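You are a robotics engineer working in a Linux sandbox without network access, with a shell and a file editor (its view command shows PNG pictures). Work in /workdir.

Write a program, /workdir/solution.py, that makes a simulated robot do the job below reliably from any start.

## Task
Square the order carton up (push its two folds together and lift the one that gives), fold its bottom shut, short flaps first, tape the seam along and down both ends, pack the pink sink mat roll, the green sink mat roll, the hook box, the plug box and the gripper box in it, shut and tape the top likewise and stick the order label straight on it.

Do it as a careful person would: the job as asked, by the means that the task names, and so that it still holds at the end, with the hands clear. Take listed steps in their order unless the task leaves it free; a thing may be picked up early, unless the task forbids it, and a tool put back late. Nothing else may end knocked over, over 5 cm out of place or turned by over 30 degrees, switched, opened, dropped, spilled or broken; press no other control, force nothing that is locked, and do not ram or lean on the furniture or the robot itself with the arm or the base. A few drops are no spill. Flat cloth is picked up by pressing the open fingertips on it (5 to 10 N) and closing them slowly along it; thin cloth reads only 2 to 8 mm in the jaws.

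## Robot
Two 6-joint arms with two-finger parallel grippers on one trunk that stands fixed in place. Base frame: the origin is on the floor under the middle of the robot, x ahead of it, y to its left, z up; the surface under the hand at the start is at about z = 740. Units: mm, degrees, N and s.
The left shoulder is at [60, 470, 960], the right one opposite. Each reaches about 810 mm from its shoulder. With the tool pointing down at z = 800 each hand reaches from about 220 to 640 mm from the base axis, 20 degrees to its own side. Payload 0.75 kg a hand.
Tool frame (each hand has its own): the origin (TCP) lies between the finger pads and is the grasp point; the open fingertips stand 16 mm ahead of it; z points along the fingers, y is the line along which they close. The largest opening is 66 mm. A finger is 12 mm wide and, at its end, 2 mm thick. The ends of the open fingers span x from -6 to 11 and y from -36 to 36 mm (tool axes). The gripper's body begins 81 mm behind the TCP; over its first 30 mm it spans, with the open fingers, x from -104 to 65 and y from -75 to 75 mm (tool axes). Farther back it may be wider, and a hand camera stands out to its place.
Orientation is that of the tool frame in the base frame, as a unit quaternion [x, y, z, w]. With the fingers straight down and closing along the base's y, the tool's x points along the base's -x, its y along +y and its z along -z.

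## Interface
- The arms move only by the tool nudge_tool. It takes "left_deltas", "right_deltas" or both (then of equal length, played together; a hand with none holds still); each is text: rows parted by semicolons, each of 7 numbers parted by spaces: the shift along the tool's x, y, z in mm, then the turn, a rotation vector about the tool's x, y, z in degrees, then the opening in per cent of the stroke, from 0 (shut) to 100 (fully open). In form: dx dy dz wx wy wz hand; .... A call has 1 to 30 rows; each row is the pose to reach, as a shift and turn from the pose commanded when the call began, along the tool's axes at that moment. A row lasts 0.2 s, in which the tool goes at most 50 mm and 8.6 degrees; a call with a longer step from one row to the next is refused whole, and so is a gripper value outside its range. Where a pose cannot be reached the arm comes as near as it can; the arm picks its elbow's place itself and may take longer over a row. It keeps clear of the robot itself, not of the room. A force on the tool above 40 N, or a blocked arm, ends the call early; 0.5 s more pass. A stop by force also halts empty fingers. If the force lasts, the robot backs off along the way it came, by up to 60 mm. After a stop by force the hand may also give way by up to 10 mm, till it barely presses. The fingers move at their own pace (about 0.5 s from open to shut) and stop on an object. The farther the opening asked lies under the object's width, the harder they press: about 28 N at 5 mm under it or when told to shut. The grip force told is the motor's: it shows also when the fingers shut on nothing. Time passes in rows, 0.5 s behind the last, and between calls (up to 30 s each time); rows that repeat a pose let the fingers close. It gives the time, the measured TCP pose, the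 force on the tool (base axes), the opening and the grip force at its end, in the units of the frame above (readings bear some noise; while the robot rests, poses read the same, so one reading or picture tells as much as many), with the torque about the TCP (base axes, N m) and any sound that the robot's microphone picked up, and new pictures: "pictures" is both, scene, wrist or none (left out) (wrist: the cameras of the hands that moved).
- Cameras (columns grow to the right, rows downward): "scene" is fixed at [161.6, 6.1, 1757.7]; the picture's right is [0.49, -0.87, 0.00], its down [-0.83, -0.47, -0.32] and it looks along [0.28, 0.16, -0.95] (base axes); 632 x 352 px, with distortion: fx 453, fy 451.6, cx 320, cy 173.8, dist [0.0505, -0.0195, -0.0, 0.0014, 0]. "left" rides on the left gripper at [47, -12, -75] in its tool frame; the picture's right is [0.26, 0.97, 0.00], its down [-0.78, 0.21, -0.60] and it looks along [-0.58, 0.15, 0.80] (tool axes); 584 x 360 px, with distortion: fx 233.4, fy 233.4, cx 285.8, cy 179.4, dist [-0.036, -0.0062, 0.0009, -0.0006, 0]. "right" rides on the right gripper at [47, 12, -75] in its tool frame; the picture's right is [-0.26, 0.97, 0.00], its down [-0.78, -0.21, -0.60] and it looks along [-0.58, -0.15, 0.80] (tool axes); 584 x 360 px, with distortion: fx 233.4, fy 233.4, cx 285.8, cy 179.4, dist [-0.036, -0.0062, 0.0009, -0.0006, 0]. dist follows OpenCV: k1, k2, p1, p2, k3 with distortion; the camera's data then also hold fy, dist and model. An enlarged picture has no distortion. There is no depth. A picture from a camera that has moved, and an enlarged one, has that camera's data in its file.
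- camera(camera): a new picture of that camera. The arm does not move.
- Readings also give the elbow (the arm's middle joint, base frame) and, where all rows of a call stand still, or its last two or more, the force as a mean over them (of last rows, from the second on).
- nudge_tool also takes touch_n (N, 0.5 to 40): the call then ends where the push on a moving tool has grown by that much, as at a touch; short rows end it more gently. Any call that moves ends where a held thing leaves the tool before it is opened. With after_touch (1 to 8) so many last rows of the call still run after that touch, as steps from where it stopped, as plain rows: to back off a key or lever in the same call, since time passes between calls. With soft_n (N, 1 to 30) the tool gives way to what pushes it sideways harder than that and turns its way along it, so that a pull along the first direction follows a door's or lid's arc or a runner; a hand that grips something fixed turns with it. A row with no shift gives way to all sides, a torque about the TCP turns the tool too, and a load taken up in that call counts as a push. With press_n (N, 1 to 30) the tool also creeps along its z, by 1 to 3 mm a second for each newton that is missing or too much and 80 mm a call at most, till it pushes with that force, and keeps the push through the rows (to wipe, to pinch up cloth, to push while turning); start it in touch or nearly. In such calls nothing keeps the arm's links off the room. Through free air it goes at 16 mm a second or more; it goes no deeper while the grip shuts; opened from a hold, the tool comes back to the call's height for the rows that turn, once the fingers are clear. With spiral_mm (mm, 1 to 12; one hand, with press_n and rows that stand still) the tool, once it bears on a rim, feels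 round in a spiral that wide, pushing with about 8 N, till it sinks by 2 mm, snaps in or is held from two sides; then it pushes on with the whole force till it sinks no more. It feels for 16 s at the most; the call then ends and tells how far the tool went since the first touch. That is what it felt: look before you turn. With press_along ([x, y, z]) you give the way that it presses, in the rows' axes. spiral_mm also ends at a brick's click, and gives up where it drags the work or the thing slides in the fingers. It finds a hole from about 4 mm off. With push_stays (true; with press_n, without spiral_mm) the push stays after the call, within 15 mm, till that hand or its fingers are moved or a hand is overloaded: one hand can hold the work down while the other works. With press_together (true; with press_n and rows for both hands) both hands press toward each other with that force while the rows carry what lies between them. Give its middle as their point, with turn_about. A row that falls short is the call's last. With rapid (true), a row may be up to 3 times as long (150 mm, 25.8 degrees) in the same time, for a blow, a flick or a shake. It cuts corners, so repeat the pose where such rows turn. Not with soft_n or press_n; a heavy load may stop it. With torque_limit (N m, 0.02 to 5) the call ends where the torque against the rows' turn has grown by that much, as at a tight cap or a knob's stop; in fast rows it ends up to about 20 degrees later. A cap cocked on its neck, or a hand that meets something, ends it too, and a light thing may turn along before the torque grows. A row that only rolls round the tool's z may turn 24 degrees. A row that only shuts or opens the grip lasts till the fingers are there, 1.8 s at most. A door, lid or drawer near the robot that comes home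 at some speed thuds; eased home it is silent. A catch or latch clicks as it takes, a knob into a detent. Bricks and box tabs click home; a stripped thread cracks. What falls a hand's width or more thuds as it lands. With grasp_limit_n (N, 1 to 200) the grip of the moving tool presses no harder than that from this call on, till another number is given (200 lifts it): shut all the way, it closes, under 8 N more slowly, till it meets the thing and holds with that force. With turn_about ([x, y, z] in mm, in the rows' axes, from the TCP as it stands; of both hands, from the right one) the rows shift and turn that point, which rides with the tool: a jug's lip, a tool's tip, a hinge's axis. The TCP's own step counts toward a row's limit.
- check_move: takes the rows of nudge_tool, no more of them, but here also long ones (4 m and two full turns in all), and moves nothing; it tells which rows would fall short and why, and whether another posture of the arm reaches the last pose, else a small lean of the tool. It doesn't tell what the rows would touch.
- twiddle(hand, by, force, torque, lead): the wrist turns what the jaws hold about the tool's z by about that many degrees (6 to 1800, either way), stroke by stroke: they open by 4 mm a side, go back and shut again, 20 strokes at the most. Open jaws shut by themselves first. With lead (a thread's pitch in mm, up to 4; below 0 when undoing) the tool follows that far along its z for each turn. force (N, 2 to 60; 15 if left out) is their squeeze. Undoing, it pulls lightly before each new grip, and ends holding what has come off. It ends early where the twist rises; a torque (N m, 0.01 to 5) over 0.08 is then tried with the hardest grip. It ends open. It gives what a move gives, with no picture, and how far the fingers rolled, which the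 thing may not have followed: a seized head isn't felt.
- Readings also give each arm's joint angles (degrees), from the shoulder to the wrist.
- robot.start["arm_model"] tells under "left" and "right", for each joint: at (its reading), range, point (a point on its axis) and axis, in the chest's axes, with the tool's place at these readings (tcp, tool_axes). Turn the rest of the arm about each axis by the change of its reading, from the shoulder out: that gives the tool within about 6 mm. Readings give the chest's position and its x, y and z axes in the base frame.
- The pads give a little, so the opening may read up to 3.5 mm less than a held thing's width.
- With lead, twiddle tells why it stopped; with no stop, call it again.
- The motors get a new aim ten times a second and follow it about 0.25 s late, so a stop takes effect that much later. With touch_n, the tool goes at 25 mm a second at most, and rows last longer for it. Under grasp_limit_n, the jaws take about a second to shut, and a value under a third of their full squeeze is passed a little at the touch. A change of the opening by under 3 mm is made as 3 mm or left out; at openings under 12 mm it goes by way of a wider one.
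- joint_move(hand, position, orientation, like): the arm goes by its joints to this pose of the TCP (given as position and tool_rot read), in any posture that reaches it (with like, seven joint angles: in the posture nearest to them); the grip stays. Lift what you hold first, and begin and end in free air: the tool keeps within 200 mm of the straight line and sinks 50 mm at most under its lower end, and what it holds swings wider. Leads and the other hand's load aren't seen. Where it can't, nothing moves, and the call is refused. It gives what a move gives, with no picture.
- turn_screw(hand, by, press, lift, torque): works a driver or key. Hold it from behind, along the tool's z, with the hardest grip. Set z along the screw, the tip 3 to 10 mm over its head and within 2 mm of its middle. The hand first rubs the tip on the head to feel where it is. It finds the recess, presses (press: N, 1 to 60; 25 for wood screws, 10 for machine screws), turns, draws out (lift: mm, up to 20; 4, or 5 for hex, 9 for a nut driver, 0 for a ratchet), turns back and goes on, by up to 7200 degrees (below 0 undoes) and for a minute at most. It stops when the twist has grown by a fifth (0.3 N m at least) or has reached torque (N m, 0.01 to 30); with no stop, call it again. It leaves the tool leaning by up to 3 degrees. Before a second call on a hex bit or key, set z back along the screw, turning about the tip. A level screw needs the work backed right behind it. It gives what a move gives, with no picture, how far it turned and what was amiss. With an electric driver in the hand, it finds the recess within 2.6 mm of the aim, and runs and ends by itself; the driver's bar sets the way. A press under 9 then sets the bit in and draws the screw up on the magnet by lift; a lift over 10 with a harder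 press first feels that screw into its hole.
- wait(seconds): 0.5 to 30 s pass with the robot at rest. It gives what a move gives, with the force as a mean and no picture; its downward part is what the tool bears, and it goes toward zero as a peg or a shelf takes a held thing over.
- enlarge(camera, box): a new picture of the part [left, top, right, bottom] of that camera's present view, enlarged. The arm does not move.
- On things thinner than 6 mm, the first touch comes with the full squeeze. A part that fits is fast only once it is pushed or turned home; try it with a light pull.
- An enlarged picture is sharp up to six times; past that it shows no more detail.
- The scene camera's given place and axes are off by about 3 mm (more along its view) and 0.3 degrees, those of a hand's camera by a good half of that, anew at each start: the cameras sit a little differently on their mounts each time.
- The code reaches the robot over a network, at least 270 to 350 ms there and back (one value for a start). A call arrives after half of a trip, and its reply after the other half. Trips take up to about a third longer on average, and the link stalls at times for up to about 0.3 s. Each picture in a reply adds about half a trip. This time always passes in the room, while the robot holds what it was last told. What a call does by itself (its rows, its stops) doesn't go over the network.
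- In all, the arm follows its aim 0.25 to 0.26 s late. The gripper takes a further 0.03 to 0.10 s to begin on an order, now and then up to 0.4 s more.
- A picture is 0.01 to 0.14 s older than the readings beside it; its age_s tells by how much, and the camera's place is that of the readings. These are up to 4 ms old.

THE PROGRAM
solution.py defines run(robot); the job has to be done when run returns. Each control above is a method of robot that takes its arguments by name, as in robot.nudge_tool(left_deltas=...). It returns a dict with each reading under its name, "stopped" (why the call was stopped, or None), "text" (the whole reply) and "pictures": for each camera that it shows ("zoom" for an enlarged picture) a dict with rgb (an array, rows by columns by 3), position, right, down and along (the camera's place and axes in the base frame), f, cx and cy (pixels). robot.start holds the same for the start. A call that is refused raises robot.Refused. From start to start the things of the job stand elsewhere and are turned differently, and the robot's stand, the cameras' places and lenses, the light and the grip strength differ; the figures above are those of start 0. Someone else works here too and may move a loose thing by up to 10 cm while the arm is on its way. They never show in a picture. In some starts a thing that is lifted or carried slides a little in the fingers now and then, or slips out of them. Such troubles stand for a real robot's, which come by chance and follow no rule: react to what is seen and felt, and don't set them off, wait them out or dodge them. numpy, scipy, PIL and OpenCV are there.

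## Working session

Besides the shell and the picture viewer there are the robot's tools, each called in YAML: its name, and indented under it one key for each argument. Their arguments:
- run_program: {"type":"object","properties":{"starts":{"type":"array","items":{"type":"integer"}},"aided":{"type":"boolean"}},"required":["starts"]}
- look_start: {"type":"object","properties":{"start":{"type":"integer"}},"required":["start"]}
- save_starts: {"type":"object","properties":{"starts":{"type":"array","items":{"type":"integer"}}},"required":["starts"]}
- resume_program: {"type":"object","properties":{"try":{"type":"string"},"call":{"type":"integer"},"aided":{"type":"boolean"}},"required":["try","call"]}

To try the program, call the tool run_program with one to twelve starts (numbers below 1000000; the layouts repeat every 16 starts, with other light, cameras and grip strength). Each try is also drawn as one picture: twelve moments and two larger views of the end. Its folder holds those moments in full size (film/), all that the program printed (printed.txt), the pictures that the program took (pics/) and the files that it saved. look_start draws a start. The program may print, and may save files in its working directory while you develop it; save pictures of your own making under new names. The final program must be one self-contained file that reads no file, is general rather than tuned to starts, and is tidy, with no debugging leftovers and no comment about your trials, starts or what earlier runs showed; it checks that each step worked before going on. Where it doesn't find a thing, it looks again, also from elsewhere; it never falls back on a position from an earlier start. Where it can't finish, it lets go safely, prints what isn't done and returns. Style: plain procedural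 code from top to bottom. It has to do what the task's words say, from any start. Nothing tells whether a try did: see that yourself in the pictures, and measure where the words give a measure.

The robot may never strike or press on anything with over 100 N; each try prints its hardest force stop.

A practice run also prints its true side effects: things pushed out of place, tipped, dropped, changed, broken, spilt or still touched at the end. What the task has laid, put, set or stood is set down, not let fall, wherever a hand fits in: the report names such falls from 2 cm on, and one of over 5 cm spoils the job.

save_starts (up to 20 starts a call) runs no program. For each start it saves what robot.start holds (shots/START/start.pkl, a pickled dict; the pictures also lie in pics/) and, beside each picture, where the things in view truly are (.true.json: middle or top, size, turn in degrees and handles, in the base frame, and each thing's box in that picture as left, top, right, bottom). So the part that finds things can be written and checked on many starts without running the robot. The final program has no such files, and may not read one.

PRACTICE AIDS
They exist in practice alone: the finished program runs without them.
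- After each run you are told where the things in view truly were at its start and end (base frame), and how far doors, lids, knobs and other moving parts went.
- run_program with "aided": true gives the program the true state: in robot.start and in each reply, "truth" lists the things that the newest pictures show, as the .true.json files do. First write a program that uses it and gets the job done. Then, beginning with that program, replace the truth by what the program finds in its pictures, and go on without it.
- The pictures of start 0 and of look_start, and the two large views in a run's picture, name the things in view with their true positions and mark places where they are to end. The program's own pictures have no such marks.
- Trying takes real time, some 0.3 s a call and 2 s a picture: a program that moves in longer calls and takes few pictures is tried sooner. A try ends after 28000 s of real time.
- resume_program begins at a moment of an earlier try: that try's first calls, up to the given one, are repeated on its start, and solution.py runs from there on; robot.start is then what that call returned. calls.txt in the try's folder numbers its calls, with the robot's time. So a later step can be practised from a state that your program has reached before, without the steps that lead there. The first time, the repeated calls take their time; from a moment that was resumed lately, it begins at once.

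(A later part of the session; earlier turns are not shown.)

run_program:
  starts: [0,1,2,3,4,5,6,7,8,9,10,11]
  aided: true

```text
start 0: the program ran to its end; ended at 525 s after 229 calls; force stops 1, the hardest at 52 N; side effects: none; picture: runs/094_start0/film.png
truly, at the start (base frame, mm): sink mat roll middle [434.0, 317.0, 760.0], turned -169.0 degrees; order carton inside top [395.0, 120.0, 828.0], turned -90.0 degrees; sink mat roll middle [459.0, 410.0, 760.0], turned 176.0 degrees; hook box middle [349.0, -274.0, 757.0], turned 10.0 degrees; plug box middle [463.0, -256.0, 757.0], turned -83.0 degrees; gripper box middle [543.0, -245.0, 755.0], turned 88.0 degrees; order label middle [657.0, 324.0, 815.0], turned -77.0 degrees; order carton left bottom flap middle [350.0, 155.0, 749.0], turned to 0.0 degrees (shut 90.0, open 0.0); order carton back bottom flap middle [346.0, -50.0, 752.0], turned to 0.0 degrees (shut 90.0, open 0.0); order carton left wall middle [440.0, 155.0, 749.0], turned to 2.0 degrees (shut 90.0, open 0.0); order carton front bottom flap middle [346.0, 120.0, 742.0], turned to 0.0 degrees (shut 90.0, open 0.0); order carton back wall middle [440.0, -50.0, 752.0], turned to 178.0 degrees (shut 90.0, open 0.0); order carton left top flap middle [530.0, 155.0, 749.0], turned to 0.0 degrees (shut 90.0, open 0.0); order carton front top flap middle [534.0, 120.0, 742.0], turned to 0.0 degrees (shut 90.0, open 0.0); order carton back top flap middle [534.0, -50.0, 752.0], turned to 0.0 degrees (shut 90.0, open 0.0); stock tape roll middle [430.0, 530.0, 764.0], turned -90.0 degrees
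truly, at the end (base frame, mm): order carton middle [440.0, 120.0, 742.0], turned -90.0 degrees; sink mat roll middle [434.0, 317.0, 760.0], turned -169.0 degrees; order carton inside top [395.0, 120.0, 828.0], turned -90.0 degrees; sink mat roll middle [459.0, 410.0, 760.0], turned 176.0 degrees; hook box middle [323.0, -265.0, 757.0], turned 9.0 degrees; plug box middle [459.0, -230.0, 757.0], turned -103.0 degrees; gripper box middle [564.0, -233.0, 755.0], turned 99.0 degrees; order label middle [657.0, 324.0, 815.0], turned -77.0 degrees; door lever middle [139.0, 672.0, 1021.0], turned to -0.0 degrees (shut 0.0, open 40.0); stock tape roll middle [430.0, 530.0, 764.0], turned -90.0 degrees; red tape gun middle [462.0, -403.0, 769.0], turned 0.0 degrees
truly, parts that move: order carton left bottom flap turns from 90 (shut) to 0 (open) degrees: 0 at the start, 0 to 0 on the way, 0 at the end; order carton back bottom flap turns from 90 (shut) to 0 (open) degrees: 0 at the start, 0 to 0 on the way, 0 at the end; order carton left wall turns from 90 (shut) to 0 (open) degrees: 2 at the start, 2 to 2 on the way, 2 at the end; order carton front bottom flap turns from 90 (shut) to 0 (open) degrees: 0 at the start, 0 to 0 on the way, 0 at the end; order carton back wall turns from 90 (shut) to 0 (open) degrees: 178 at the start, 178 to 178 on the way, 178 at the end; order carton left top flap turns from 90 (shut) to 0 (open) degrees: 0 at the start, 0 to 0 on the way, 0 at the end; order carton front top flap turns from 90 (shut) to 0 (open) degrees: 0 at the start, 0 to 0 on the way, 0 at the end; order carton back top flap turns from 90 (shut) to 0 (open) degrees: 0 at the start, 0 to 0 on the way, 0 at the end

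start 1: the program ran to its end; ended at 689 s after 269 calls; force stops 2, the hardest at 59 N; side effects: none; picture: runs/094_start1/film.png
truly, at the start (base frame, mm): sink mat roll middle [464.0, 300.0, 760.0], turned -169.0 degrees; order carton inside top [351.0, 92.0, 828.0], turned -93.0 degrees; sink mat roll middle [426.0, 419.0, 760.0], turned 2.0 degrees; hook box middle [350.0, -241.0, 757.0], turned -23.0 degrees; plug box middle [447.0, -239.0, 757.0], turned -1.0 degrees; gripper box middle [533.0, -231.0, 755.0], turned 5.0 degrees; order label middle [645.0, 316.0, 815.0], turned -77.0 degrees; order carton back bottom flap middle [294.0, -75.0, 752.0], turned to 0.0 degrees (shut 90.0, open 0.0); order carton back wall middle [388.0, -80.0, 752.0], turned to 178.0 degrees (shut 90.0, open 0.0); order carton back top flap middle [482.0, -84.0, 752.0], turned to 0.0 degrees (shut 90.0, open 0.0); order carton left bottom flap middle [308.0, 129.0, 749.0], turned to 0.0 degrees (shut 90.0, open 0.0); order carton front bottom flap middle [302.0, 94.0, 742.0], turned to 0.0 degrees (shut 90.0, open 0.0); order carton left wall middle [397.0, 125.0, 749.0], turned to 2.0 degrees (shut 90.0, open 0.0); order carton front top flap middle [490.0, 86.0, 742.0], turned to 0.0 degrees (shut 90.0, open 0.0); order carton left top flap middle [487.0, 121.0, 749.0], turned to 0.0 degrees (shut 90.0, open 0.0); red tape gun middle [454.0, -369.0, 769.0], turned -5.0 degrees
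truly, at the end (base frame, mm): order carton middle [396.0, 90.0, 742.0], turned -93.0 degrees; sink mat roll middle [464.0, 300.0, 760.0], turned -169.0 degrees; order carton inside top [351.0, 92.0, 828.0], turned -93.0 degrees; sink mat roll middle [426.0, 419.0, 760.0], turned 2.0 degrees; hook box middle [350.0, -241.0, 757.0], turned -23.0 degrees; plug box middle [447.0, -239.0, 757.0], turned -1.0 degrees; gripper box middle [533.0, -231.0, 755.0], turned 5.0 degrees; order label middle [645.0, 316.0, 815.0], turned -77.0 degrees; door lever middle [139.0, 672.0, 1021.0], turned to -0.0 degrees (shut 0.0, open 40.0); stock tape roll middle [430.0, 530.0, 764.0], turned -90.0 degrees; red tape gun middle [454.0, -369.0, 769.0], turned -6.0 degrees
truly, parts that move: order carton back bottom flap turns from 90 (shut) to 0 (open) degrees: 0 at the start, 0 to 0 on the way, 0 at the end; order carton back wall turns from 90 (shut) to 0 (open) degrees: 178 at the start, 178 to 178 on the way, 178 at the end; order carton back top flap turns from 90 (shut) to 0 (open) degrees: 0 at the start, 0 to 0 on the way, 0 at the end; order carton left bottom flap turns from 90 (shut) to 0 (open) degrees: 0 at the start, 0 to 0 on the way, 0 at the end; order carton front bottom flap turns from 90 (shut) to 0 (open) degrees: 0 at the start, 0 to 0 on the way, 0 at the end; order carton left wall turns from 90 (shut) to 0 (open) degrees: 2 at the start, 2 to 2 on the way, 2 at the end; order carton front top flap turns from 90 (shut) to 0 (open) degrees: 0 at the start, 0 to 0 on the way, 0 at the end; order carton left top flap turns from 90 (shut) to 0 (open) degrees: 0 at the start, 0 to 0 on the way, 0 at the end

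start 2: the program ran to its end; ended at 458 s after 190 calls; force stops 0; side effects: none; picture: runs/094_start2/film.png
truly, at the start (base frame, mm): order carton middle [440.0, 120.0, 742.0], turned -90.0 degrees; sink mat roll middle [400.0, 328.0, 760.0], turned 179.0 degrees; order carton inside top [395.0, 120.0, 828.0], turned -90.0 degrees; sink mat roll middle [410.0, 385.0, 760.0], turned 0.0 degrees; hook box middle [345.0, -230.0, 757.0], turned 0.0 degrees; plug box middle [440.0, -230.0, 757.0], turned 0.0 degrees; gripper box middle [518.0, -221.0, 755.0], turned 173.0 degrees; order label middle [620.0, 330.0, 815.0], turned -90.0 degrees; order carton back bottom flap middle [346.0, -50.0, 752.0], turned to 0.0 degrees (shut 90.0, open 0.0); order carton back wall middle [440.0, -50.0, 752.0], turned to 178.0 degrees (shut 90.0, open 0.0); order carton back top flap middle [534.0, -50.0, 752.0], turned to 0.0 degrees (shut 90.0, open 0.0); order carton front bottom flap middle [346.0, 120.0, 742.0], turned to 0.0 degrees (shut 90.0, open 0.0); order carton left bottom flap middle [350.0, 155.0, 749.0], turned to 0.0 degrees (shut 90.0, open 0.0); order carton left wall middle [440.0, 155.0, 749.0], turned to 2.0 degrees (shut 90.0, open 0.0); stock tape roll middle [430.0, 530.0, 764.0], turned -90.0 degrees; label feeder middle [646.0, 330.0, 777.0], turned -90.0 degrees
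truly, at the end (base frame, mm): order carton middle [440.0, 120.0, 742.0], turned -90.0 degrees; sink mat roll middle [400.0, 328.0, 760.0], turned 179.0 degrees; order carton inside top [395.0, 120.0, 828.0], turned -90.0 degrees; sink mat roll middle [410.0, 385.0, 760.0], turned 0.0 degrees; hook box middle [345.0, -224.0, 757.0], turned -2.0 degrees; plug box middle [440.0, -230.0, 757.0], turned 0.0 degrees; gripper box middle [518.0, -221.0, 755.0], turned 173.0 degrees; order label middle [620.0, 330.0, 815.0], turned -90.0 degrees; door lever middle [139.0, 672.0, 1021.0], turned to -0.0 degrees (shut 0.0, open 40.0); stock tape roll middle [430.0, 530.0, 764.0], turned -90.0 degrees; red tape gun middle [459.0, -356.0, 769.0], turned 5.0 degrees
truly, parts that move: order carton back bottom flap turns from 90 (shut) to 0 (open) degrees: 0 at the start, 0 to 0 on the way, 0 at the end; order carton back wall turns from 90 (shut) to 0 (open) degrees: 178 at the start, 178 to 178 on the way, 178 at the end; order carton back top flap turns from 90 (shut) to 0 (open) degrees: 0 at the start, 0 to 0 on the way, 0 at the end; order carton front bottom flap turns from 90 (shut) to 0 (open) degrees: 0 at the start, 0 to 0 on the way, 0 at the end; order carton left bottom flap turns from 90 (shut) to 0 (open) degrees: 0 at the start, 0 to 0 on the way, 0 at the end; order carton left wall turns from 90 (shut) to 0 (open) degrees: 2 at the start, 2 to 2 on the way, 2 at the end; door lever turns from 0 (shut) to 40 (open) degrees: -0 at the start, -0 to -0 on the way, -0 at the end; order carton left top flap turns from 90 (shut) to 0 (open) degrees: 0 at the start, 0 to 0 on the way, 0 at the end

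start 3: the program ran to its end; ended at 624 s after 222 calls; force stops 0; side effects: none; picture: runs/094_start3/film.png
truly, at the start (base frame, mm): sink mat roll middle [410.0, 310.0, 760.0], turned 0.0 degrees; order carton inside top [395.0, 120.0, 828.0], turned -90.0 degrees; sink mat roll middle [410.0, 385.0, 760.0], turned 0.0 degrees; hook box middle [295.0, -224.0, 757.0], turned 79.0 degrees; plug box middle [440.0, -230.0, 757.0], turned 0.0 degrees; gripper box middle [561.0, -235.0, 755.0], turned -12.0 degrees; order label middle [620.0, 330.0, 815.0], turned -90.0 degrees; order carton back bottom flap middle [346.0, -50.0, 752.0], turned to 0.0 degrees (shut 90.0, open 0.0); order carton left bottom flap middle [350.0, 155.0, 749.0], turned to 0.0 degrees (shut 90.0, open 0.0); order carton front bottom flap middle [346.0, 120.0, 742.0], turned to 0.0 degrees (shut 90.0, open 0.0); order carton back wall middle [440.0, -50.0, 752.0], turned to 178.0 degrees (shut 90.0, open 0.0); order carton left wall middle [440.0, 155.0, 749.0], turned to 2.0 degrees (shut 90.0, open 0.0); order carton left top flap middle [530.0, 155.0, 749.0], turned to 0.0 degrees (shut 90.0, open 0.0); order carton back top flap middle [534.0, -50.0, 752.0], turned to 0.0 degrees (shut 90.0, open 0.0); order carton front top flap middle [534.0, 120.0, 742.0], turned to 0.0 degrees (shut 90.0, open 0.0); red tape gun middle [458.0, -358.0, 769.0], turned 5.0 degrees
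truly, at the end (base frame, mm): order carton middle [440.0, 120.0, 742.0], turned -90.0 degrees; sink mat roll middle [410.0, 310.0, 760.0], turned 0.0 degrees; order carton inside top [395.0, 120.0, 828.0], turned -90.0 degrees; sink mat roll middle [410.0, 385.0, 760.0], turned 0.0 degrees; hook box middle [295.0, -224.0, 757.0], turned 79.0 degrees; plug box middle [440.0, -230.0, 757.0], turned 0.0 degrees; gripper box middle [561.0, -235.0, 755.0], turned -12.0 degrees; order label middle [620.0, 330.0, 815.0], turned -90.0 degrees; door lever middle [139.0, 672.0, 1021.0], turned to -0.0 degrees (shut 0.0, open 40.0); stock tape roll middle [430.0, 530.0, 764.0], turned -90.0 degrees
truly, parts that move: order carton back bottom flap turns from 90 (shut) to 0 (open) degrees: 0 at the start, 0 to 0 on the way, 0 at the end; order carton left bottom flap turns from 90 (shut) to 0 (open) degrees: 0 at the start, 0 to 0 on the way, 0 at the end; order carton front bottom flap turns from 90 (shut) to 0 (open) degrees: 0 at the start, 0 to 0 on the way, 0 at the end; order carton back wall turns from 90 (shut) to 0 (open) degrees: 178 at the start, 178 to 178 on the way, 178 at the end; order carton left wall turns from 90 (shut) to 0 (open) degrees: 2 at the start, 2 to 2 on the way, 2 at the end; order carton left top flap turns from 90 (shut) to 0 (open) degrees: 0 at the start, 0 to 0 on the way, 0 at the end; order carton back top flap turns from 90 (shut) to 0 (open) degrees: 0 at the start, 0 to 0 on the way, 0 at the end; order carton front top flap turns from 90 (shut) to 0 (open) degrees: 0 at the start, 0 to 0 on the way, 0 at the end

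start 4: the program ran to its end; ended at 768 s after 298 calls; force stops 4, the hardest at 58 N; side effects: none; picture: runs/094_start4/film.png
truly, at the start (base frame, mm): order carton middle [440.0, 120.0, 742.0], turned -90.0 degrees; sink mat roll middle [410.0, 310.0, 760.0], turned 0.0 degrees; order carton inside top [395.0, 120.0, 828.0], turned -90.0 degrees; sink mat roll middle [446.0, 405.0, 760.0], turned 162.0 degrees; hook box middle [345.0, -230.0, 757.0], turned 0.0 degrees; plug box middle [460.0, -238.0, 757.0], turned 88.0 degrees; gripper box middle [547.0, -227.0, 755.0], turned -174.0 degrees; order label middle [620.0, 330.0, 815.0], turned -90.0 degrees; order carton back bottom flap middle [346.0, -50.0, 752.0], turned to 0.0 degrees (shut 90.0, open 0.0); order carton back wall middle [440.0, -50.0, 752.0], turned to 178.0 degrees (shut 90.0, open 0.0); order carton back top flap middle [534.0, -50.0, 752.0], turned to 0.0 degrees (shut 90.0, open 0.0); order carton front bottom flap middle [346.0, 120.0, 742.0], turned to 0.0 degrees (shut 90.0, open 0.0); order carton left bottom flap middle [350.0, 155.0, 749.0], turned to 0.0 degrees (shut 90.0, open 0.0); order carton left wall middle [440.0, 155.0, 749.0], turned to 2.0 degrees (shut 90.0, open 0.0); stock tape roll middle [430.0, 530.0, 764.0], turned -90.0 degrees; order carton left top flap middle [530.0, 155.0, 749.0], turned to 0.0 degrees (shut 90.0, open 0.0)
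truly, at the end (base frame, mm): order carton middle [440.0, 120.0, 742.0], turned -90.0 degrees; sink mat roll middle [410.0, 310.0, 760.0], turned 0.0 degrees; order carton inside top [395.0, 120.0, 828.0], turned -90.0 degrees; sink mat roll middle [446.0, 405.0, 760.0], turned 162.0 degrees; hook box middle [345.0, -230.0, 757.0], turned 0.0 degrees; plug box middle [460.0, -238.0, 757.0], turned 88.0 degrees; gripper box middle [547.0, -227.0, 755.0], turned -174.0 degrees; order label middle [620.0, 330.0, 815.0], turned -90.0 degrees; door lever middle [139.0, 672.0, 1021.0], turned to -0.0 degrees (shut 0.0, open 40.0); stock tape roll middle [430.0, 530.0, 764.0], turned -90.0 degrees; red tape gun middle [461.0, -359.0, 769.0], turned 4.0 degrees
truly, parts that move: order carton back bottom flap turns from 90 (shut) to 0 (open) degrees: 0 at the start, 0 to 0 on the way, 0 at the end; order carton back wall turns from 90 (shut) to 0 (open) degrees: 178 at the start, 178 to 178 on the way, 178 at the end; order carton back top flap turns from 90 (shut) to 0 (open) degrees: 0 at the start, 0 to 0 on the way, 0 at the end; order carton front bottom flap turns from 90 (shut) to 0 (open) degrees: 0 at the start, 0 to 0 on the way, 0 at the end; order carton left bottom flap turns from 90 (shut) to 0 (open) degrees: 0 at the start, 0 to 0 on the way, 0 at the end; order carton left wall turns from 90 (shut) to 0 (open) degrees: 2 at the start, 2 to 2 on the way, 2 at the end; order carton left top flap turns from 90 (shut) to 0 (open) degrees: 0 at the start, 0 to 0 on the way, 0 at the end; order carton front top flap turns from 90 (shut) to 0 (open) degrees: 0 at the start, 0 to 0 on the way, 0 at the end

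start 5: the program ran to its end; ended at 472 s after 194 calls; force stops 1, the hardest at 67 N; side effects: none; picture: runs/094_start5/film.png
truly, at the start (base frame, mm): sink mat roll middle [510.0, 293.0, 760.0], turned -5.0 degrees; order carton inside top [356.0, 105.0, 828.0], turned -85.0 degrees; sink mat roll middle [503.0, 373.0, 760.0], turned 5.0 degrees; hook box middle [347.0, -226.0, 757.0], turned 8.0 degrees; plug box middle [450.0, -229.0, 757.0], turned 22.0 degrees; gripper box middle [541.0, -266.0, 755.0], turned 25.0 degrees; order label middle [687.0, 328.0, 815.0], turned -90.0 degrees; order carton back bottom flap middle [321.0, -68.0, 752.0], turned to 0.0 degrees (shut 90.0, open 0.0); order carton back wall middle [415.0, -60.0, 752.0], turned to 178.0 degrees (shut 90.0, open 0.0); order carton left wall middle [398.0, 144.0, 749.0], turned to 2.0 degrees (shut 90.0, open 0.0); order carton left bottom flap middle [308.0, 136.0, 749.0], turned to 0.0 degrees (shut 90.0, open 0.0); order carton front bottom flap middle [307.0, 101.0, 742.0], turned to 0.0 degrees (shut 90.0, open 0.0); order carton left top flap middle [487.0, 151.0, 749.0], turned to 0.0 degrees (shut 90.0, open 0.0); order carton back top flap middle [508.0, -53.0, 752.0], turned to 0.0 degrees (shut 90.0, open 0.0); order carton front top flap middle [494.0, 117.0, 742.0], turned to 0.0 degrees (shut 90.0, open 0.0); stock tape roll middle [430.0, 530.0, 764.0], turned -90.0 degrees
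truly, at the end (base frame, mm): order carton middle [401.0, 109.0, 742.0], turned -85.0 degrees; sink mat roll middle [510.0, 293.0, 760.0], turned -5.0 degrees; order carton inside top [356.0, 105.0, 828.0], turned -85.0 degrees; sink mat roll middle [503.0, 373.0, 760.0], turned 5.0 degrees; hook box middle [347.0, -226.0, 757.0], turned 8.0 degrees; plug box middle [450.0, -229.0, 757.0], turned 22.0 degrees; gripper box middle [541.0, -266.0, 755.0], turned 25.0 degrees; order label middle [687.0, 328.0, 815.0], turned -90.0 degrees; door lever middle [139.0, 672.0, 1021.0], turned to -0.0 degrees (shut 0.0, open 40.0); stock tape roll middle [430.0, 530.0, 764.0], turned -90.0 degrees
truly, parts that move: order carton back bottom flap turns from 90 (shut) to 0 (open) degrees: 0 at the start, 0 to 0 on the way, 0 at the end; order carton back wall turns from 90 (shut) to 0 (open) degrees: 178 at the start, 178 to 178 on the way, 178 at the end; order carton left wall turns from 90 (shut) to 0 (open) degrees: 2 at the start, 2 to 2 on the way, 2 at the end; order carton left bottom flap turns from 90 (shut) to 0 (open) degrees: 0 at the start, 0 to 0 on the way, 0 at the end; order carton front bottom flap turns from 90 (shut) to 0 (open) degrees: 0 at the start, 0 to 0 on the way, 0 at the end; order carton left top flap turns from 90 (shut) to 0 (open) degrees: 0 at the start, 0 to 0 on the way, 0 at the end; order carton back top flap turns from 90 (shut) to 0 (open) degrees: 0 at the start, 0 to 0 on the way, 0 at the end; order carton front top flap turns from 90 (shut) to 0 (open) degrees: 0 at the start, 0 to 0 on the way, 0 at the end

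start 6: the program ran to its end; ended at 775 s after 299 calls; force stops 1, the hardest at 57 N; side effects: none; picture: runs/094_start6/film.png
truly, at the start (base frame, mm): sink mat roll middle [372.0, 313.0, 760.0], turned -173.0 degrees; order carton inside top [395.0, 120.0, 828.0], turned -90.0 degrees; sink mat roll middle [410.0, 385.0, 760.0], turned 0.0 degrees; hook box middle [345.0, -230.0, 757.0], turned 0.0 degrees; plug box middle [440.0, -230.0, 757.0], turned 0.0 degrees; gripper box middle [530.0, -230.0, 755.0], turned 0.0 degrees; order label middle [620.0, 330.0, 815.0], turned -90.0 degrees; order carton left bottom flap middle [350.0, 155.0, 749.0], turned to 0.0 degrees (shut 90.0, open 0.0); order carton left wall middle [440.0, 155.0, 749.0], turned to 2.0 degrees (shut 90.0, open 0.0); order carton front bottom flap middle [346.0, 120.0, 742.0], turned to 0.0 degrees (shut 90.0, open 0.0); order carton back bottom flap middle [346.0, -50.0, 752.0], turned to 0.0 degrees (shut 90.0, open 0.0); order carton left top flap middle [530.0, 155.0, 749.0], turned to 0.0 degrees (shut 90.0, open 0.0); order carton front top flap middle [534.0, 120.0, 742.0], turned to 0.0 degrees (shut 90.0, open 0.0); order carton back wall middle [440.0, -50.0, 752.0], turned to 178.0 degrees (shut 90.0, open 0.0); label feeder middle [646.0, 330.0, 777.0], turned -90.0 degrees; order carton back top flap middle [534.0, -50.0, 752.0], turned to 0.0 degrees (shut 90.0, open 0.0)
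truly, at the end (base frame, mm): order carton middle [440.0, 120.0, 742.0], turned -90.0 degrees; sink mat roll middle [372.0, 313.0, 760.0], turned -173.0 degrees; order carton inside top [395.0, 120.0, 828.0], turned -90.0 degrees; sink mat roll middle [410.0, 385.0, 760.0], turned 0.0 degrees; hook box middle [345.0, -230.0, 757.0], turned 0.0 degrees; plug box middle [440.0, -230.0, 757.0], turned 0.0 degrees; gripper box middle [530.0, -230.0, 755.0], turned 0.0 degrees; order label middle [620.0, 330.0, 815.0], turned -90.0 degrees; door lever middle [139.0, 672.0, 1021.0], turned to -0.0 degrees (shut 0.0, open 40.0); stock tape roll middle [430.0, 530.0, 764.0], turned -90.0 degrees; red tape gun middle [461.0, -361.0, 769.0], turned 2.0 degrees
truly, parts that move: order carton left bottom flap turns from 90 (shut) to 0 (open) degrees: 0 at the start, 0 to 0 on the way, 0 at the end; order carton left wall turns from 90 (shut) to 0 (open) degrees: 2 at the start, 2 to 2 on the way, 2 at the end; order carton front bottom flap turns from 90 (shut) to 0 (open) degrees: 0 at the start, 0 to 0 on the way, 0 at the end; order carton back bottom flap turns from 90 (shut) to 0 (open) degrees: 0 at the start, 0 to 0 on the way, 0 at the end; order carton left top flap turns from 90 (shut) to 0 (open) degrees: 0 at the start, 0 to 0 on the way, 0 at the end; order carton front top flap turns from 90 (shut) to 0 (open) degrees: 0 at the start, 0 to 0 on the way, 0 at the end; order carton back wall turns from 90 (shut) to 0 (open) degrees: 178 at the start, 178 to 178 on the way, 178 at the end; order carton back top flap turns from 90 (shut) to 0 (open) degrees: 0 at the start, 0 to 0 on the way, 0 at the end

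start 7: the program ran to its end; ended at 603 s after 220 calls; force stops 0; side effects: none; picture: runs/094_start7/film.png
truly, at the start (base frame, mm): sink mat roll middle [410.0, 310.0, 760.0], turned 0.0 degrees; order carton inside top [395.0, 120.0, 828.0], turned -90.0 degrees; sink mat roll middle [363.0, 403.0, 760.0], turned -174.0 degrees; hook box middle [345.0, -230.0, 757.0], turned 0.0 degrees; plug box middle [440.0, -230.0, 757.0], turned 0.0 degrees; gripper box middle [530.0, -230.0, 755.0], turned 0.0 degrees; order label middle [620.0, 330.0, 815.0], turned -90.0 degrees; order carton left wall middle [440.0, 155.0, 749.0], turned to 2.0 degrees (shut 90.0, open 0.0); order carton left bottom flap middle [350.0, 155.0, 749.0], turned to 0.0 degrees (shut 90.0, open 0.0); order carton left top flap middle [530.0, 155.0, 749.0], turned to 0.0 degrees (shut 90.0, open 0.0); order carton back bottom flap middle [346.0, -50.0, 752.0], turned to 0.0 degrees (shut 90.0, open 0.0); order carton front bottom flap middle [346.0, 120.0, 742.0], turned to 0.0 degrees (shut 90.0, open 0.0); order carton front top flap middle [534.0, 120.0, 742.0], turned to 0.0 degrees (shut 90.0, open 0.0); order carton back wall middle [440.0, -50.0, 752.0], turned to 178.0 degrees (shut 90.0, open 0.0); label feeder middle [646.0, 330.0, 777.0], turned -90.0 degrees; order carton back top flap middle [534.0, -50.0, 752.0], turned to 0.0 degrees (shut 90.0, open 0.0)
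truly, at the end (base frame, mm): order carton middle [440.0, 120.0, 742.0], turned -90.0 degrees; sink mat roll middle [410.0, 310.0, 760.0], turned 0.0 degrees; order carton inside top [395.0, 120.0, 828.0], turned -90.0 degrees; sink mat roll middle [363.0, 403.0, 760.0], turned -174.0 degrees; hook box middle [345.0, -230.0, 757.0], turned 0.0 degrees; plug box middle [431.0, -224.0, 757.0], turned 0.0 degrees; gripper box middle [525.0, -205.0, 755.0], turned 2.0 degrees; order label middle [620.0, 330.0, 815.0], turned -90.0 degrees; door lever middle [139.0, 672.0, 1021.0], turned to -0.0 degrees (shut 0.0, open 40.0); stock tape roll middle [430.0, 530.0, 764.0], turned -90.0 degrees
truly, parts that move: order carton left wall turns from 90 (shut) to 0 (open) degrees: 2 at the start, 2 to 2 on the way, 2 at the end; order carton left bottom flap turns from 90 (shut) to 0 (open) degrees: 0 at the start, 0 to 0 on the way, 0 at the end; order carton left top flap turns from 90 (shut) to 0 (open) degrees: 0 at the start, 0 to 0 on the way, 0 at the end; order carton back bottom flap turns from 90 (shut) to 0 (open) degrees: 0 at the start, 0 to 0 on the way, 0 at the end; order carton front bottom flap turns from 90 (shut) to 0 (open) degrees: 0 at the start, 0 to 0 on the way, 0 at the end; order carton front top flap turns from 90 (shut) to 0 (open) degrees: 0 at the start, 0 to 0 on the way, 0 at the end; order carton back wall turns from 90 (shut) to 0 (open) degrees: 178 at the start, 178 to 178 on the way, 178 at the end; order carton back top flap turns from 90 (shut) to 0 (open) degrees: 0 at the start, 0 to 0 on the way, 0 at the end

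start 8: the program ran to its end; ended at 674 s after 260 calls; force stops 0; side effects: none; picture: runs/094_start8/film.png
truly, at the start (base frame, mm): sink mat roll middle [447.0, 309.0, 760.0], turned 1.0 degrees; order carton inside top [395.0, 120.0, 828.0], turned -90.0 degrees; sink mat roll middle [457.0, 407.0, 760.0], turned 16.0 degrees; hook box middle [345.0, -230.0, 757.0], turned 0.0 degrees; plug box middle [440.0, -230.0, 757.0], turned 0.0 degrees; gripper box middle [530.0, -230.0, 755.0], turned 0.0 degrees; order label middle [620.0, 330.0, 815.0], turned -90.0 degrees; order carton left bottom flap middle [350.0, 155.0, 749.0], turned to 0.0 degrees (shut 90.0, open 0.0); order carton left wall middle [440.0, 155.0, 749.0], turned to 2.0 degrees (shut 90.0, open 0.0); order carton front bottom flap middle [346.0, 120.0, 742.0], turned to 0.0 degrees (shut 90.0, open 0.0); order carton left top flap middle [530.0, 155.0, 749.0], turned to 0.0 degrees (shut 90.0, open 0.0); order carton front top flap middle [534.0, 120.0, 742.0], turned to 0.0 degrees (shut 90.0, open 0.0); order carton back bottom flap middle [346.0, -50.0, 752.0], turned to 0.0 degrees (shut 90.0, open 0.0); order carton back wall middle [440.0, -50.0, 752.0], turned to 178.0 degrees (shut 90.0, open 0.0); label feeder middle [646.0, 330.0, 777.0], turned -90.0 degrees; order carton back top flap middle [534.0, -50.0, 752.0], turned to 0.0 degrees (shut 90.0, open 0.0)
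truly, at the end (base frame, mm): order carton middle [440.0, 120.0, 742.0], turned -90.0 degrees; sink mat roll middle [447.0, 309.0, 760.0], turned 1.0 degrees; order carton inside top [395.0, 120.0, 828.0], turned -90.0 degrees; sink mat roll middle [457.0, 407.0, 760.0], turned 16.0 degrees; hook box middle [345.0, -230.0, 757.0], turned 0.0 degrees; plug box middle [440.0, -230.0, 757.0], turned 0.0 degrees; gripper box middle [530.0, -230.0, 755.0], turned 0.0 degrees; order label middle [620.0, 330.0, 815.0], turned -90.0 degrees; stock tape roll middle [430.0, 530.0, 764.0], turned -90.0 degrees; red tape gun middle [454.0, -358.0, 769.0], turned 4.0 degrees
truly, parts that move: order carton left bottom flap turns from 90 (shut) to 0 (open) degrees: 0 at the start, 0 to 0 on the way, 0 at the end; order carton left wall turns from 90 (shut) to 0 (open) degrees: 2 at the start, 2 to 2 on the way, 2 at the end; order carton front bottom flap turns from 90 (shut) to 0 (open) degrees: 0 at the start, 0 to 0 on the way, 0 at the end; order carton left top flap turns from 90 (shut) to 0 (open) degrees: 0 at the start, 0 to 0 on the way, 0 at the end; order carton front top flap turns from 90 (shut) to 0 (open) degrees: 0 at the start, 0 to 0 on the way, 0 at the end; order carton back bottom flap turns from 90 (shut) to 0 (open) degrees: 0 at the start, 0 to 0 on the way, 0 at the end; order carton back wall turns from 90 (shut) to 0 (open) degrees: 178 at the start, 178 to 178 on the way, 178 at the end; order carton back top flap turns from 90 (shut) to 0 (open) degrees: 0 at the start, 0 to 0 on the way, 0 at the end

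start 9: the program ran to its end; ended at 673 s after 261 calls; force stops 0; side effects: order hook on the floor; picture: runs/094_start9/film.png
truly, at the start (base frame, mm): sink mat roll middle [410.0, 310.0, 760.0], turned 0.0 degrees; order carton inside top [395.0, 120.0, 828.0], turned -90.0 degrees; sink mat roll middle [410.0, 385.0, 760.0], turned 0.0 degrees; hook box middle [323.0, -220.0, 757.0], turned -175.0 degrees; plug box middle [440.0, -230.0, 757.0], turned 0.0 degrees; gripper box middle [530.0, -230.0, 755.0], turned 0.0 degrees; order label middle [620.0, 330.0, 815.0], turned -90.0 degrees; order carton left bottom flap middle [350.0, 155.0, 749.0], turned to 0.0 degrees (shut 90.0, open 0.0); order carton back bottom flap middle [346.0, -50.0, 752.0], turned to 0.0 degrees (shut 90.0, open 0.0); order carton front bottom flap middle [346.0, 120.0, 742.0], turned to 0.0 degrees (shut 90.0, open 0.0); order carton left wall middle [440.0, 155.0, 749.0], turned to 2.0 degrees (shut 90.0, open 0.0); order carton back wall middle [440.0, -50.0, 752.0], turned to 178.0 degrees (shut 90.0, open 0.0); order carton left top flap middle [530.0, 155.0, 749.0], turned to 0.0 degrees (shut 90.0, open 0.0); order carton front top flap middle [534.0, 120.0, 742.0], turned to 0.0 degrees (shut 90.0, open 0.0); order carton back top flap middle [534.0, -50.0, 752.0], turned to 0.0 degrees (shut 90.0, open 0.0)
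truly, at the end (base frame, mm): order carton middle [425.0, 216.0, 742.0], turned -93.0 degrees; sink mat roll middle [410.0, 356.0, 760.0], turned 0.0 degrees; order carton inside top [381.0, 219.0, 828.0], turned -93.0 degrees; sink mat roll middle [410.0, 403.0, 760.0], turned 0.0 degrees; hook box middle [164.0, -361.0, 17.0], turned -96.0 degrees; plug box middle [363.0, -96.0, 757.0], turned -7.0 degrees; gripper box middle [534.0, -114.0, 755.0], turned -5.0 degrees; order label middle [620.0, 330.0, 815.0], turned -90.0 degrees; door lever middle [139.0, 672.0, 1021.0], turned to -0.0 degrees (shut 0.0, open 40.0); stock tape roll middle [430.0, 530.0, 764.0], turned -90.0 degrees; order carton left bottom flap middle [337.0, 256.0, 749.0], turned to 0.0 degrees (shut 90.0, open 0.0); red tape gun middle [460.0, -359.0, 769.0], turned 5.0 degrees
truly, parts that move: order carton left bottom flap turns from 90 (shut) to 0 (open) degrees: 0 at the start, 0 to 0 on the way, 0 at the end; order carton back bottom flap turns from 90 (shut) to 0 (open) degrees: 0 at the start, 0 to 0 on the way, 0 at the end; order carton front bottom flap turns from 90 (shut) to 0 (open) degrees: 0 at the start, 0 to 0 on the way, 0 at the end; order carton left wall turns from 90 (shut) to 0 (open) degrees: 2 at the start, 2 to 2 on the way, 2 at the end; order carton back wall turns from 90 (shut) to 0 (open) degrees: 178 at the start, 178 to 178 on the way, 178 at the end; order carton left top flap turns from 90 (shut) to 0 (open) degrees: 0 at the start, 0 to 0 on the way, 0 at the end; order carton front top flap turns from 90 (shut) to 0 (open) degrees: 0 at the start, 0 to 0 on the way, 0 at the end; order carton back top flap turns from 90 (shut) to 0 (open) degrees: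 0 at the start, 0 to 0 on the way, 0 at the end

start 10: the program ran to its end; ended at 476 s after 192 calls; force stops 0; side effects: none; picture: runs/094_start10/film.png
truly, at the start (base frame, mm): order carton middle [437.0, 93.0, 742.0], turned -95.0 degrees; sink mat roll middle [448.0, 290.0, 760.0], turned -10.0 degrees; order carton inside top [393.0, 97.0, 828.0], turned -95.0 degrees; sink mat roll middle [461.0, 385.0, 760.0], turned 14.0 degrees; hook box middle [349.0, -243.0, 757.0], turned -4.0 degrees; plug box middle [450.0, -241.0, 757.0], turned -7.0 degrees; gripper box middle [528.0, -228.0, 755.0], turned 0.0 degrees; order label middle [642.0, 360.0, 815.0], turned -96.0 degrees; order carton left bottom flap middle [350.0, 135.0, 749.0], turned to 0.0 degrees (shut 90.0, open 0.0); order carton left wall middle [440.0, 128.0, 749.0], turned to 2.0 degrees (shut 90.0, open 0.0); order carton back bottom flap middle [330.0, -69.0, 752.0], turned to 0.0 degrees (shut 90.0, open 0.0); order carton front bottom flap middle [344.0, 100.0, 742.0], turned to 0.0 degrees (shut 90.0, open 0.0); order carton back wall middle [424.0, -76.0, 752.0], turned to 178.0 degrees (shut 90.0, open 0.0); order carton left top flap middle [530.0, 121.0, 749.0], turned to 0.0 degrees (shut 90.0, open 0.0); stock tape roll middle [430.0, 530.0, 764.0], turned -90.0 degrees; order carton front top flap middle [531.0, 86.0, 742.0], turned to 0.0 degrees (shut 90.0, open 0.0)
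truly, at the end (base frame, mm): order carton middle [437.0, 93.0, 742.0], turned -95.0 degrees; sink mat roll middle [448.0, 290.0, 760.0], turned -10.0 degrees; order carton inside top [393.0, 97.0, 828.0], turned -95.0 degrees; sink mat roll middle [461.0, 385.0, 760.0], turned 14.0 degrees; hook box middle [349.0, -243.0, 757.0], turned -4.0 degrees; plug box middle [450.0, -241.0, 757.0], turned -7.0 degrees; gripper box middle [528.0, -228.0, 755.0], turned 0.0 degrees; order label middle [642.0, 360.0, 815.0], turned -96.0 degrees; door lever middle [139.0, 672.0, 1021.0], turned to -0.0 degrees (shut 0.0, open 40.0); stock tape roll middle [430.0, 530.0, 764.0], turned -90.0 degrees
truly, parts that move: order carton left bottom flap turns from 90 (shut) to 0 (open) degrees: 0 at the start, 0 to 0 on the way, 0 at the end; order carton left wall turns from 90 (shut) to 0 (open) degrees: 2 at the start, 2 to 2 on the way, 2 at the end; order carton back bottom flap turns from 90 (shut) to 0 (open) degrees: 0 at the start, 0 to 0 on the way, 0 at the end; order carton front bottom flap turns from 90 (shut) to 0 (open) degrees: 0 at the start, 0 to 0 on the way, 0 at the end; order carton back wall turns from 90 (shut) to 0 (open) degrees: 178 at the start, 178 to 178 on the way, 178 at the end; order carton left top flap turns from 90 (shut) to 0 (open) degrees: 0 at the start, 0 to 0 on the way, 0 at the end; order carton front top flap turns from 90 (shut) to 0 (open) degrees: 0 at the start, 0 to 0 on the way, 0 at the end; door lever turns from 0 (shut) to 40 (open) degrees: -0 at the start, -0 to -0 on the way, -0 at the end

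start 11: the program ran to its end; ended at 654 s after 260 calls; force stops 1, the hardest at 48 N; side effects: none; picture: runs/094_start11/film.png
truly, at the start (base frame, mm): sink mat roll middle [519.0, 307.0, 760.0], turned -176.0 degrees; order carton inside top [412.0, 128.0, 828.0], turned -99.0 degrees; sink mat roll middle [452.0, 393.0, 760.0], turned -2.0 degrees; hook box middle [375.0, -235.0, 757.0], turned -18.0 degrees; plug box middle [500.0, -243.0, 757.0], turned 11.0 degrees; gripper box middle [581.0, -220.0, 755.0], turned -1.0 degrees; order label middle [717.0, 344.0, 815.0], turned -72.0 degrees; order carton back bottom flap middle [337.0, -33.0, 752.0], turned to 0.0 degrees (shut 90.0, open 0.0); order carton back wall middle [430.0, -47.0, 752.0], turned to 178.0 degrees (shut 90.0, open 0.0); order carton back top flap middle [522.0, -62.0, 752.0], turned to 0.0 degrees (shut 90.0, open 0.0); order carton left bottom flap middle [373.0, 169.0, 749.0], turned to 0.0 degrees (shut 90.0, open 0.0); order carton front bottom flap middle [363.0, 135.0, 742.0], turned to 0.0 degrees (shut 90.0, open 0.0); order carton left wall middle [462.0, 155.0, 749.0], turned to 2.0 degrees (shut 90.0, open 0.0); order carton left top flap middle [550.0, 141.0, 749.0], turned to 0.0 degrees (shut 90.0, open 0.0); order carton front top flap middle [549.0, 106.0, 742.0], turned to 0.0 degrees (shut 90.0, open 0.0); red tape gun middle [536.0, -372.0, 769.0], turned 5.0 degrees
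truly, at the end (base frame, mm): order carton middle [456.0, 121.0, 742.0], turned -99.0 degrees; sink mat roll middle [519.0, 307.0, 760.0], turned -176.0 degrees; order carton inside top [412.0, 128.0, 828.0], turned -99.0 degrees; sink mat roll middle [452.0, 393.0, 760.0], turned -2.0 degrees; hook box middle [375.0, -235.0, 757.0], turned -18.0 degrees; plug box middle [500.0, -243.0, 757.0], turned 11.0 degrees; gripper box middle [581.0, -220.0, 755.0], turned -1.0 degrees; order label middle [717.0, 344.0, 815.0], turned -72.0 degrees; door lever middle [189.0, 672.0, 1021.0], turned to -0.0 degrees (shut 0.0, open 40.0); stock tape roll middle [480.0, 530.0, 764.0], turned -90.0 degrees; door middle [-100.0, 672.0, 999.0], turned to 0.0 degrees (shut 0.0, open 100.0)
truly, parts that move: order carton back bottom flap turns from 90 (shut) to 0 (open) degrees: 0 at the start, 0 to 0 on the way, 0 at the end; order carton back wall turns from 90 (shut) to 0 (open) degrees: 178 at the start, 178 to 178 on the way, 178 at the end; order carton back top flap turns from 90 (shut) to 0 (open) degrees: 0 at the start, 0 to 0 on the way, 0 at the end; order carton left bottom flap turns from 90 (shut) to 0 (open) degrees: 0 at the start, 0 to 0 on the way, 0 at the end; order carton front bottom flap turns from 90 (shut) to 0 (open) degrees: 0 at the start, 0 to 0 on the way, 0 at the end; order carton left wall turns from 90 (shut) to 0 (open) degrees: 2 at the start, 2 to 2 on the way, 2 at the end; order carton left top flap turns from 90 (shut) to 0 (open) degrees: 0 at the start, 0 to 0 on the way, 0 at the end; order carton front top flap turns from 90 (shut) to 0 (open) degrees: 0 at the start, 0 to 0 on the way, 0 at the end
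```

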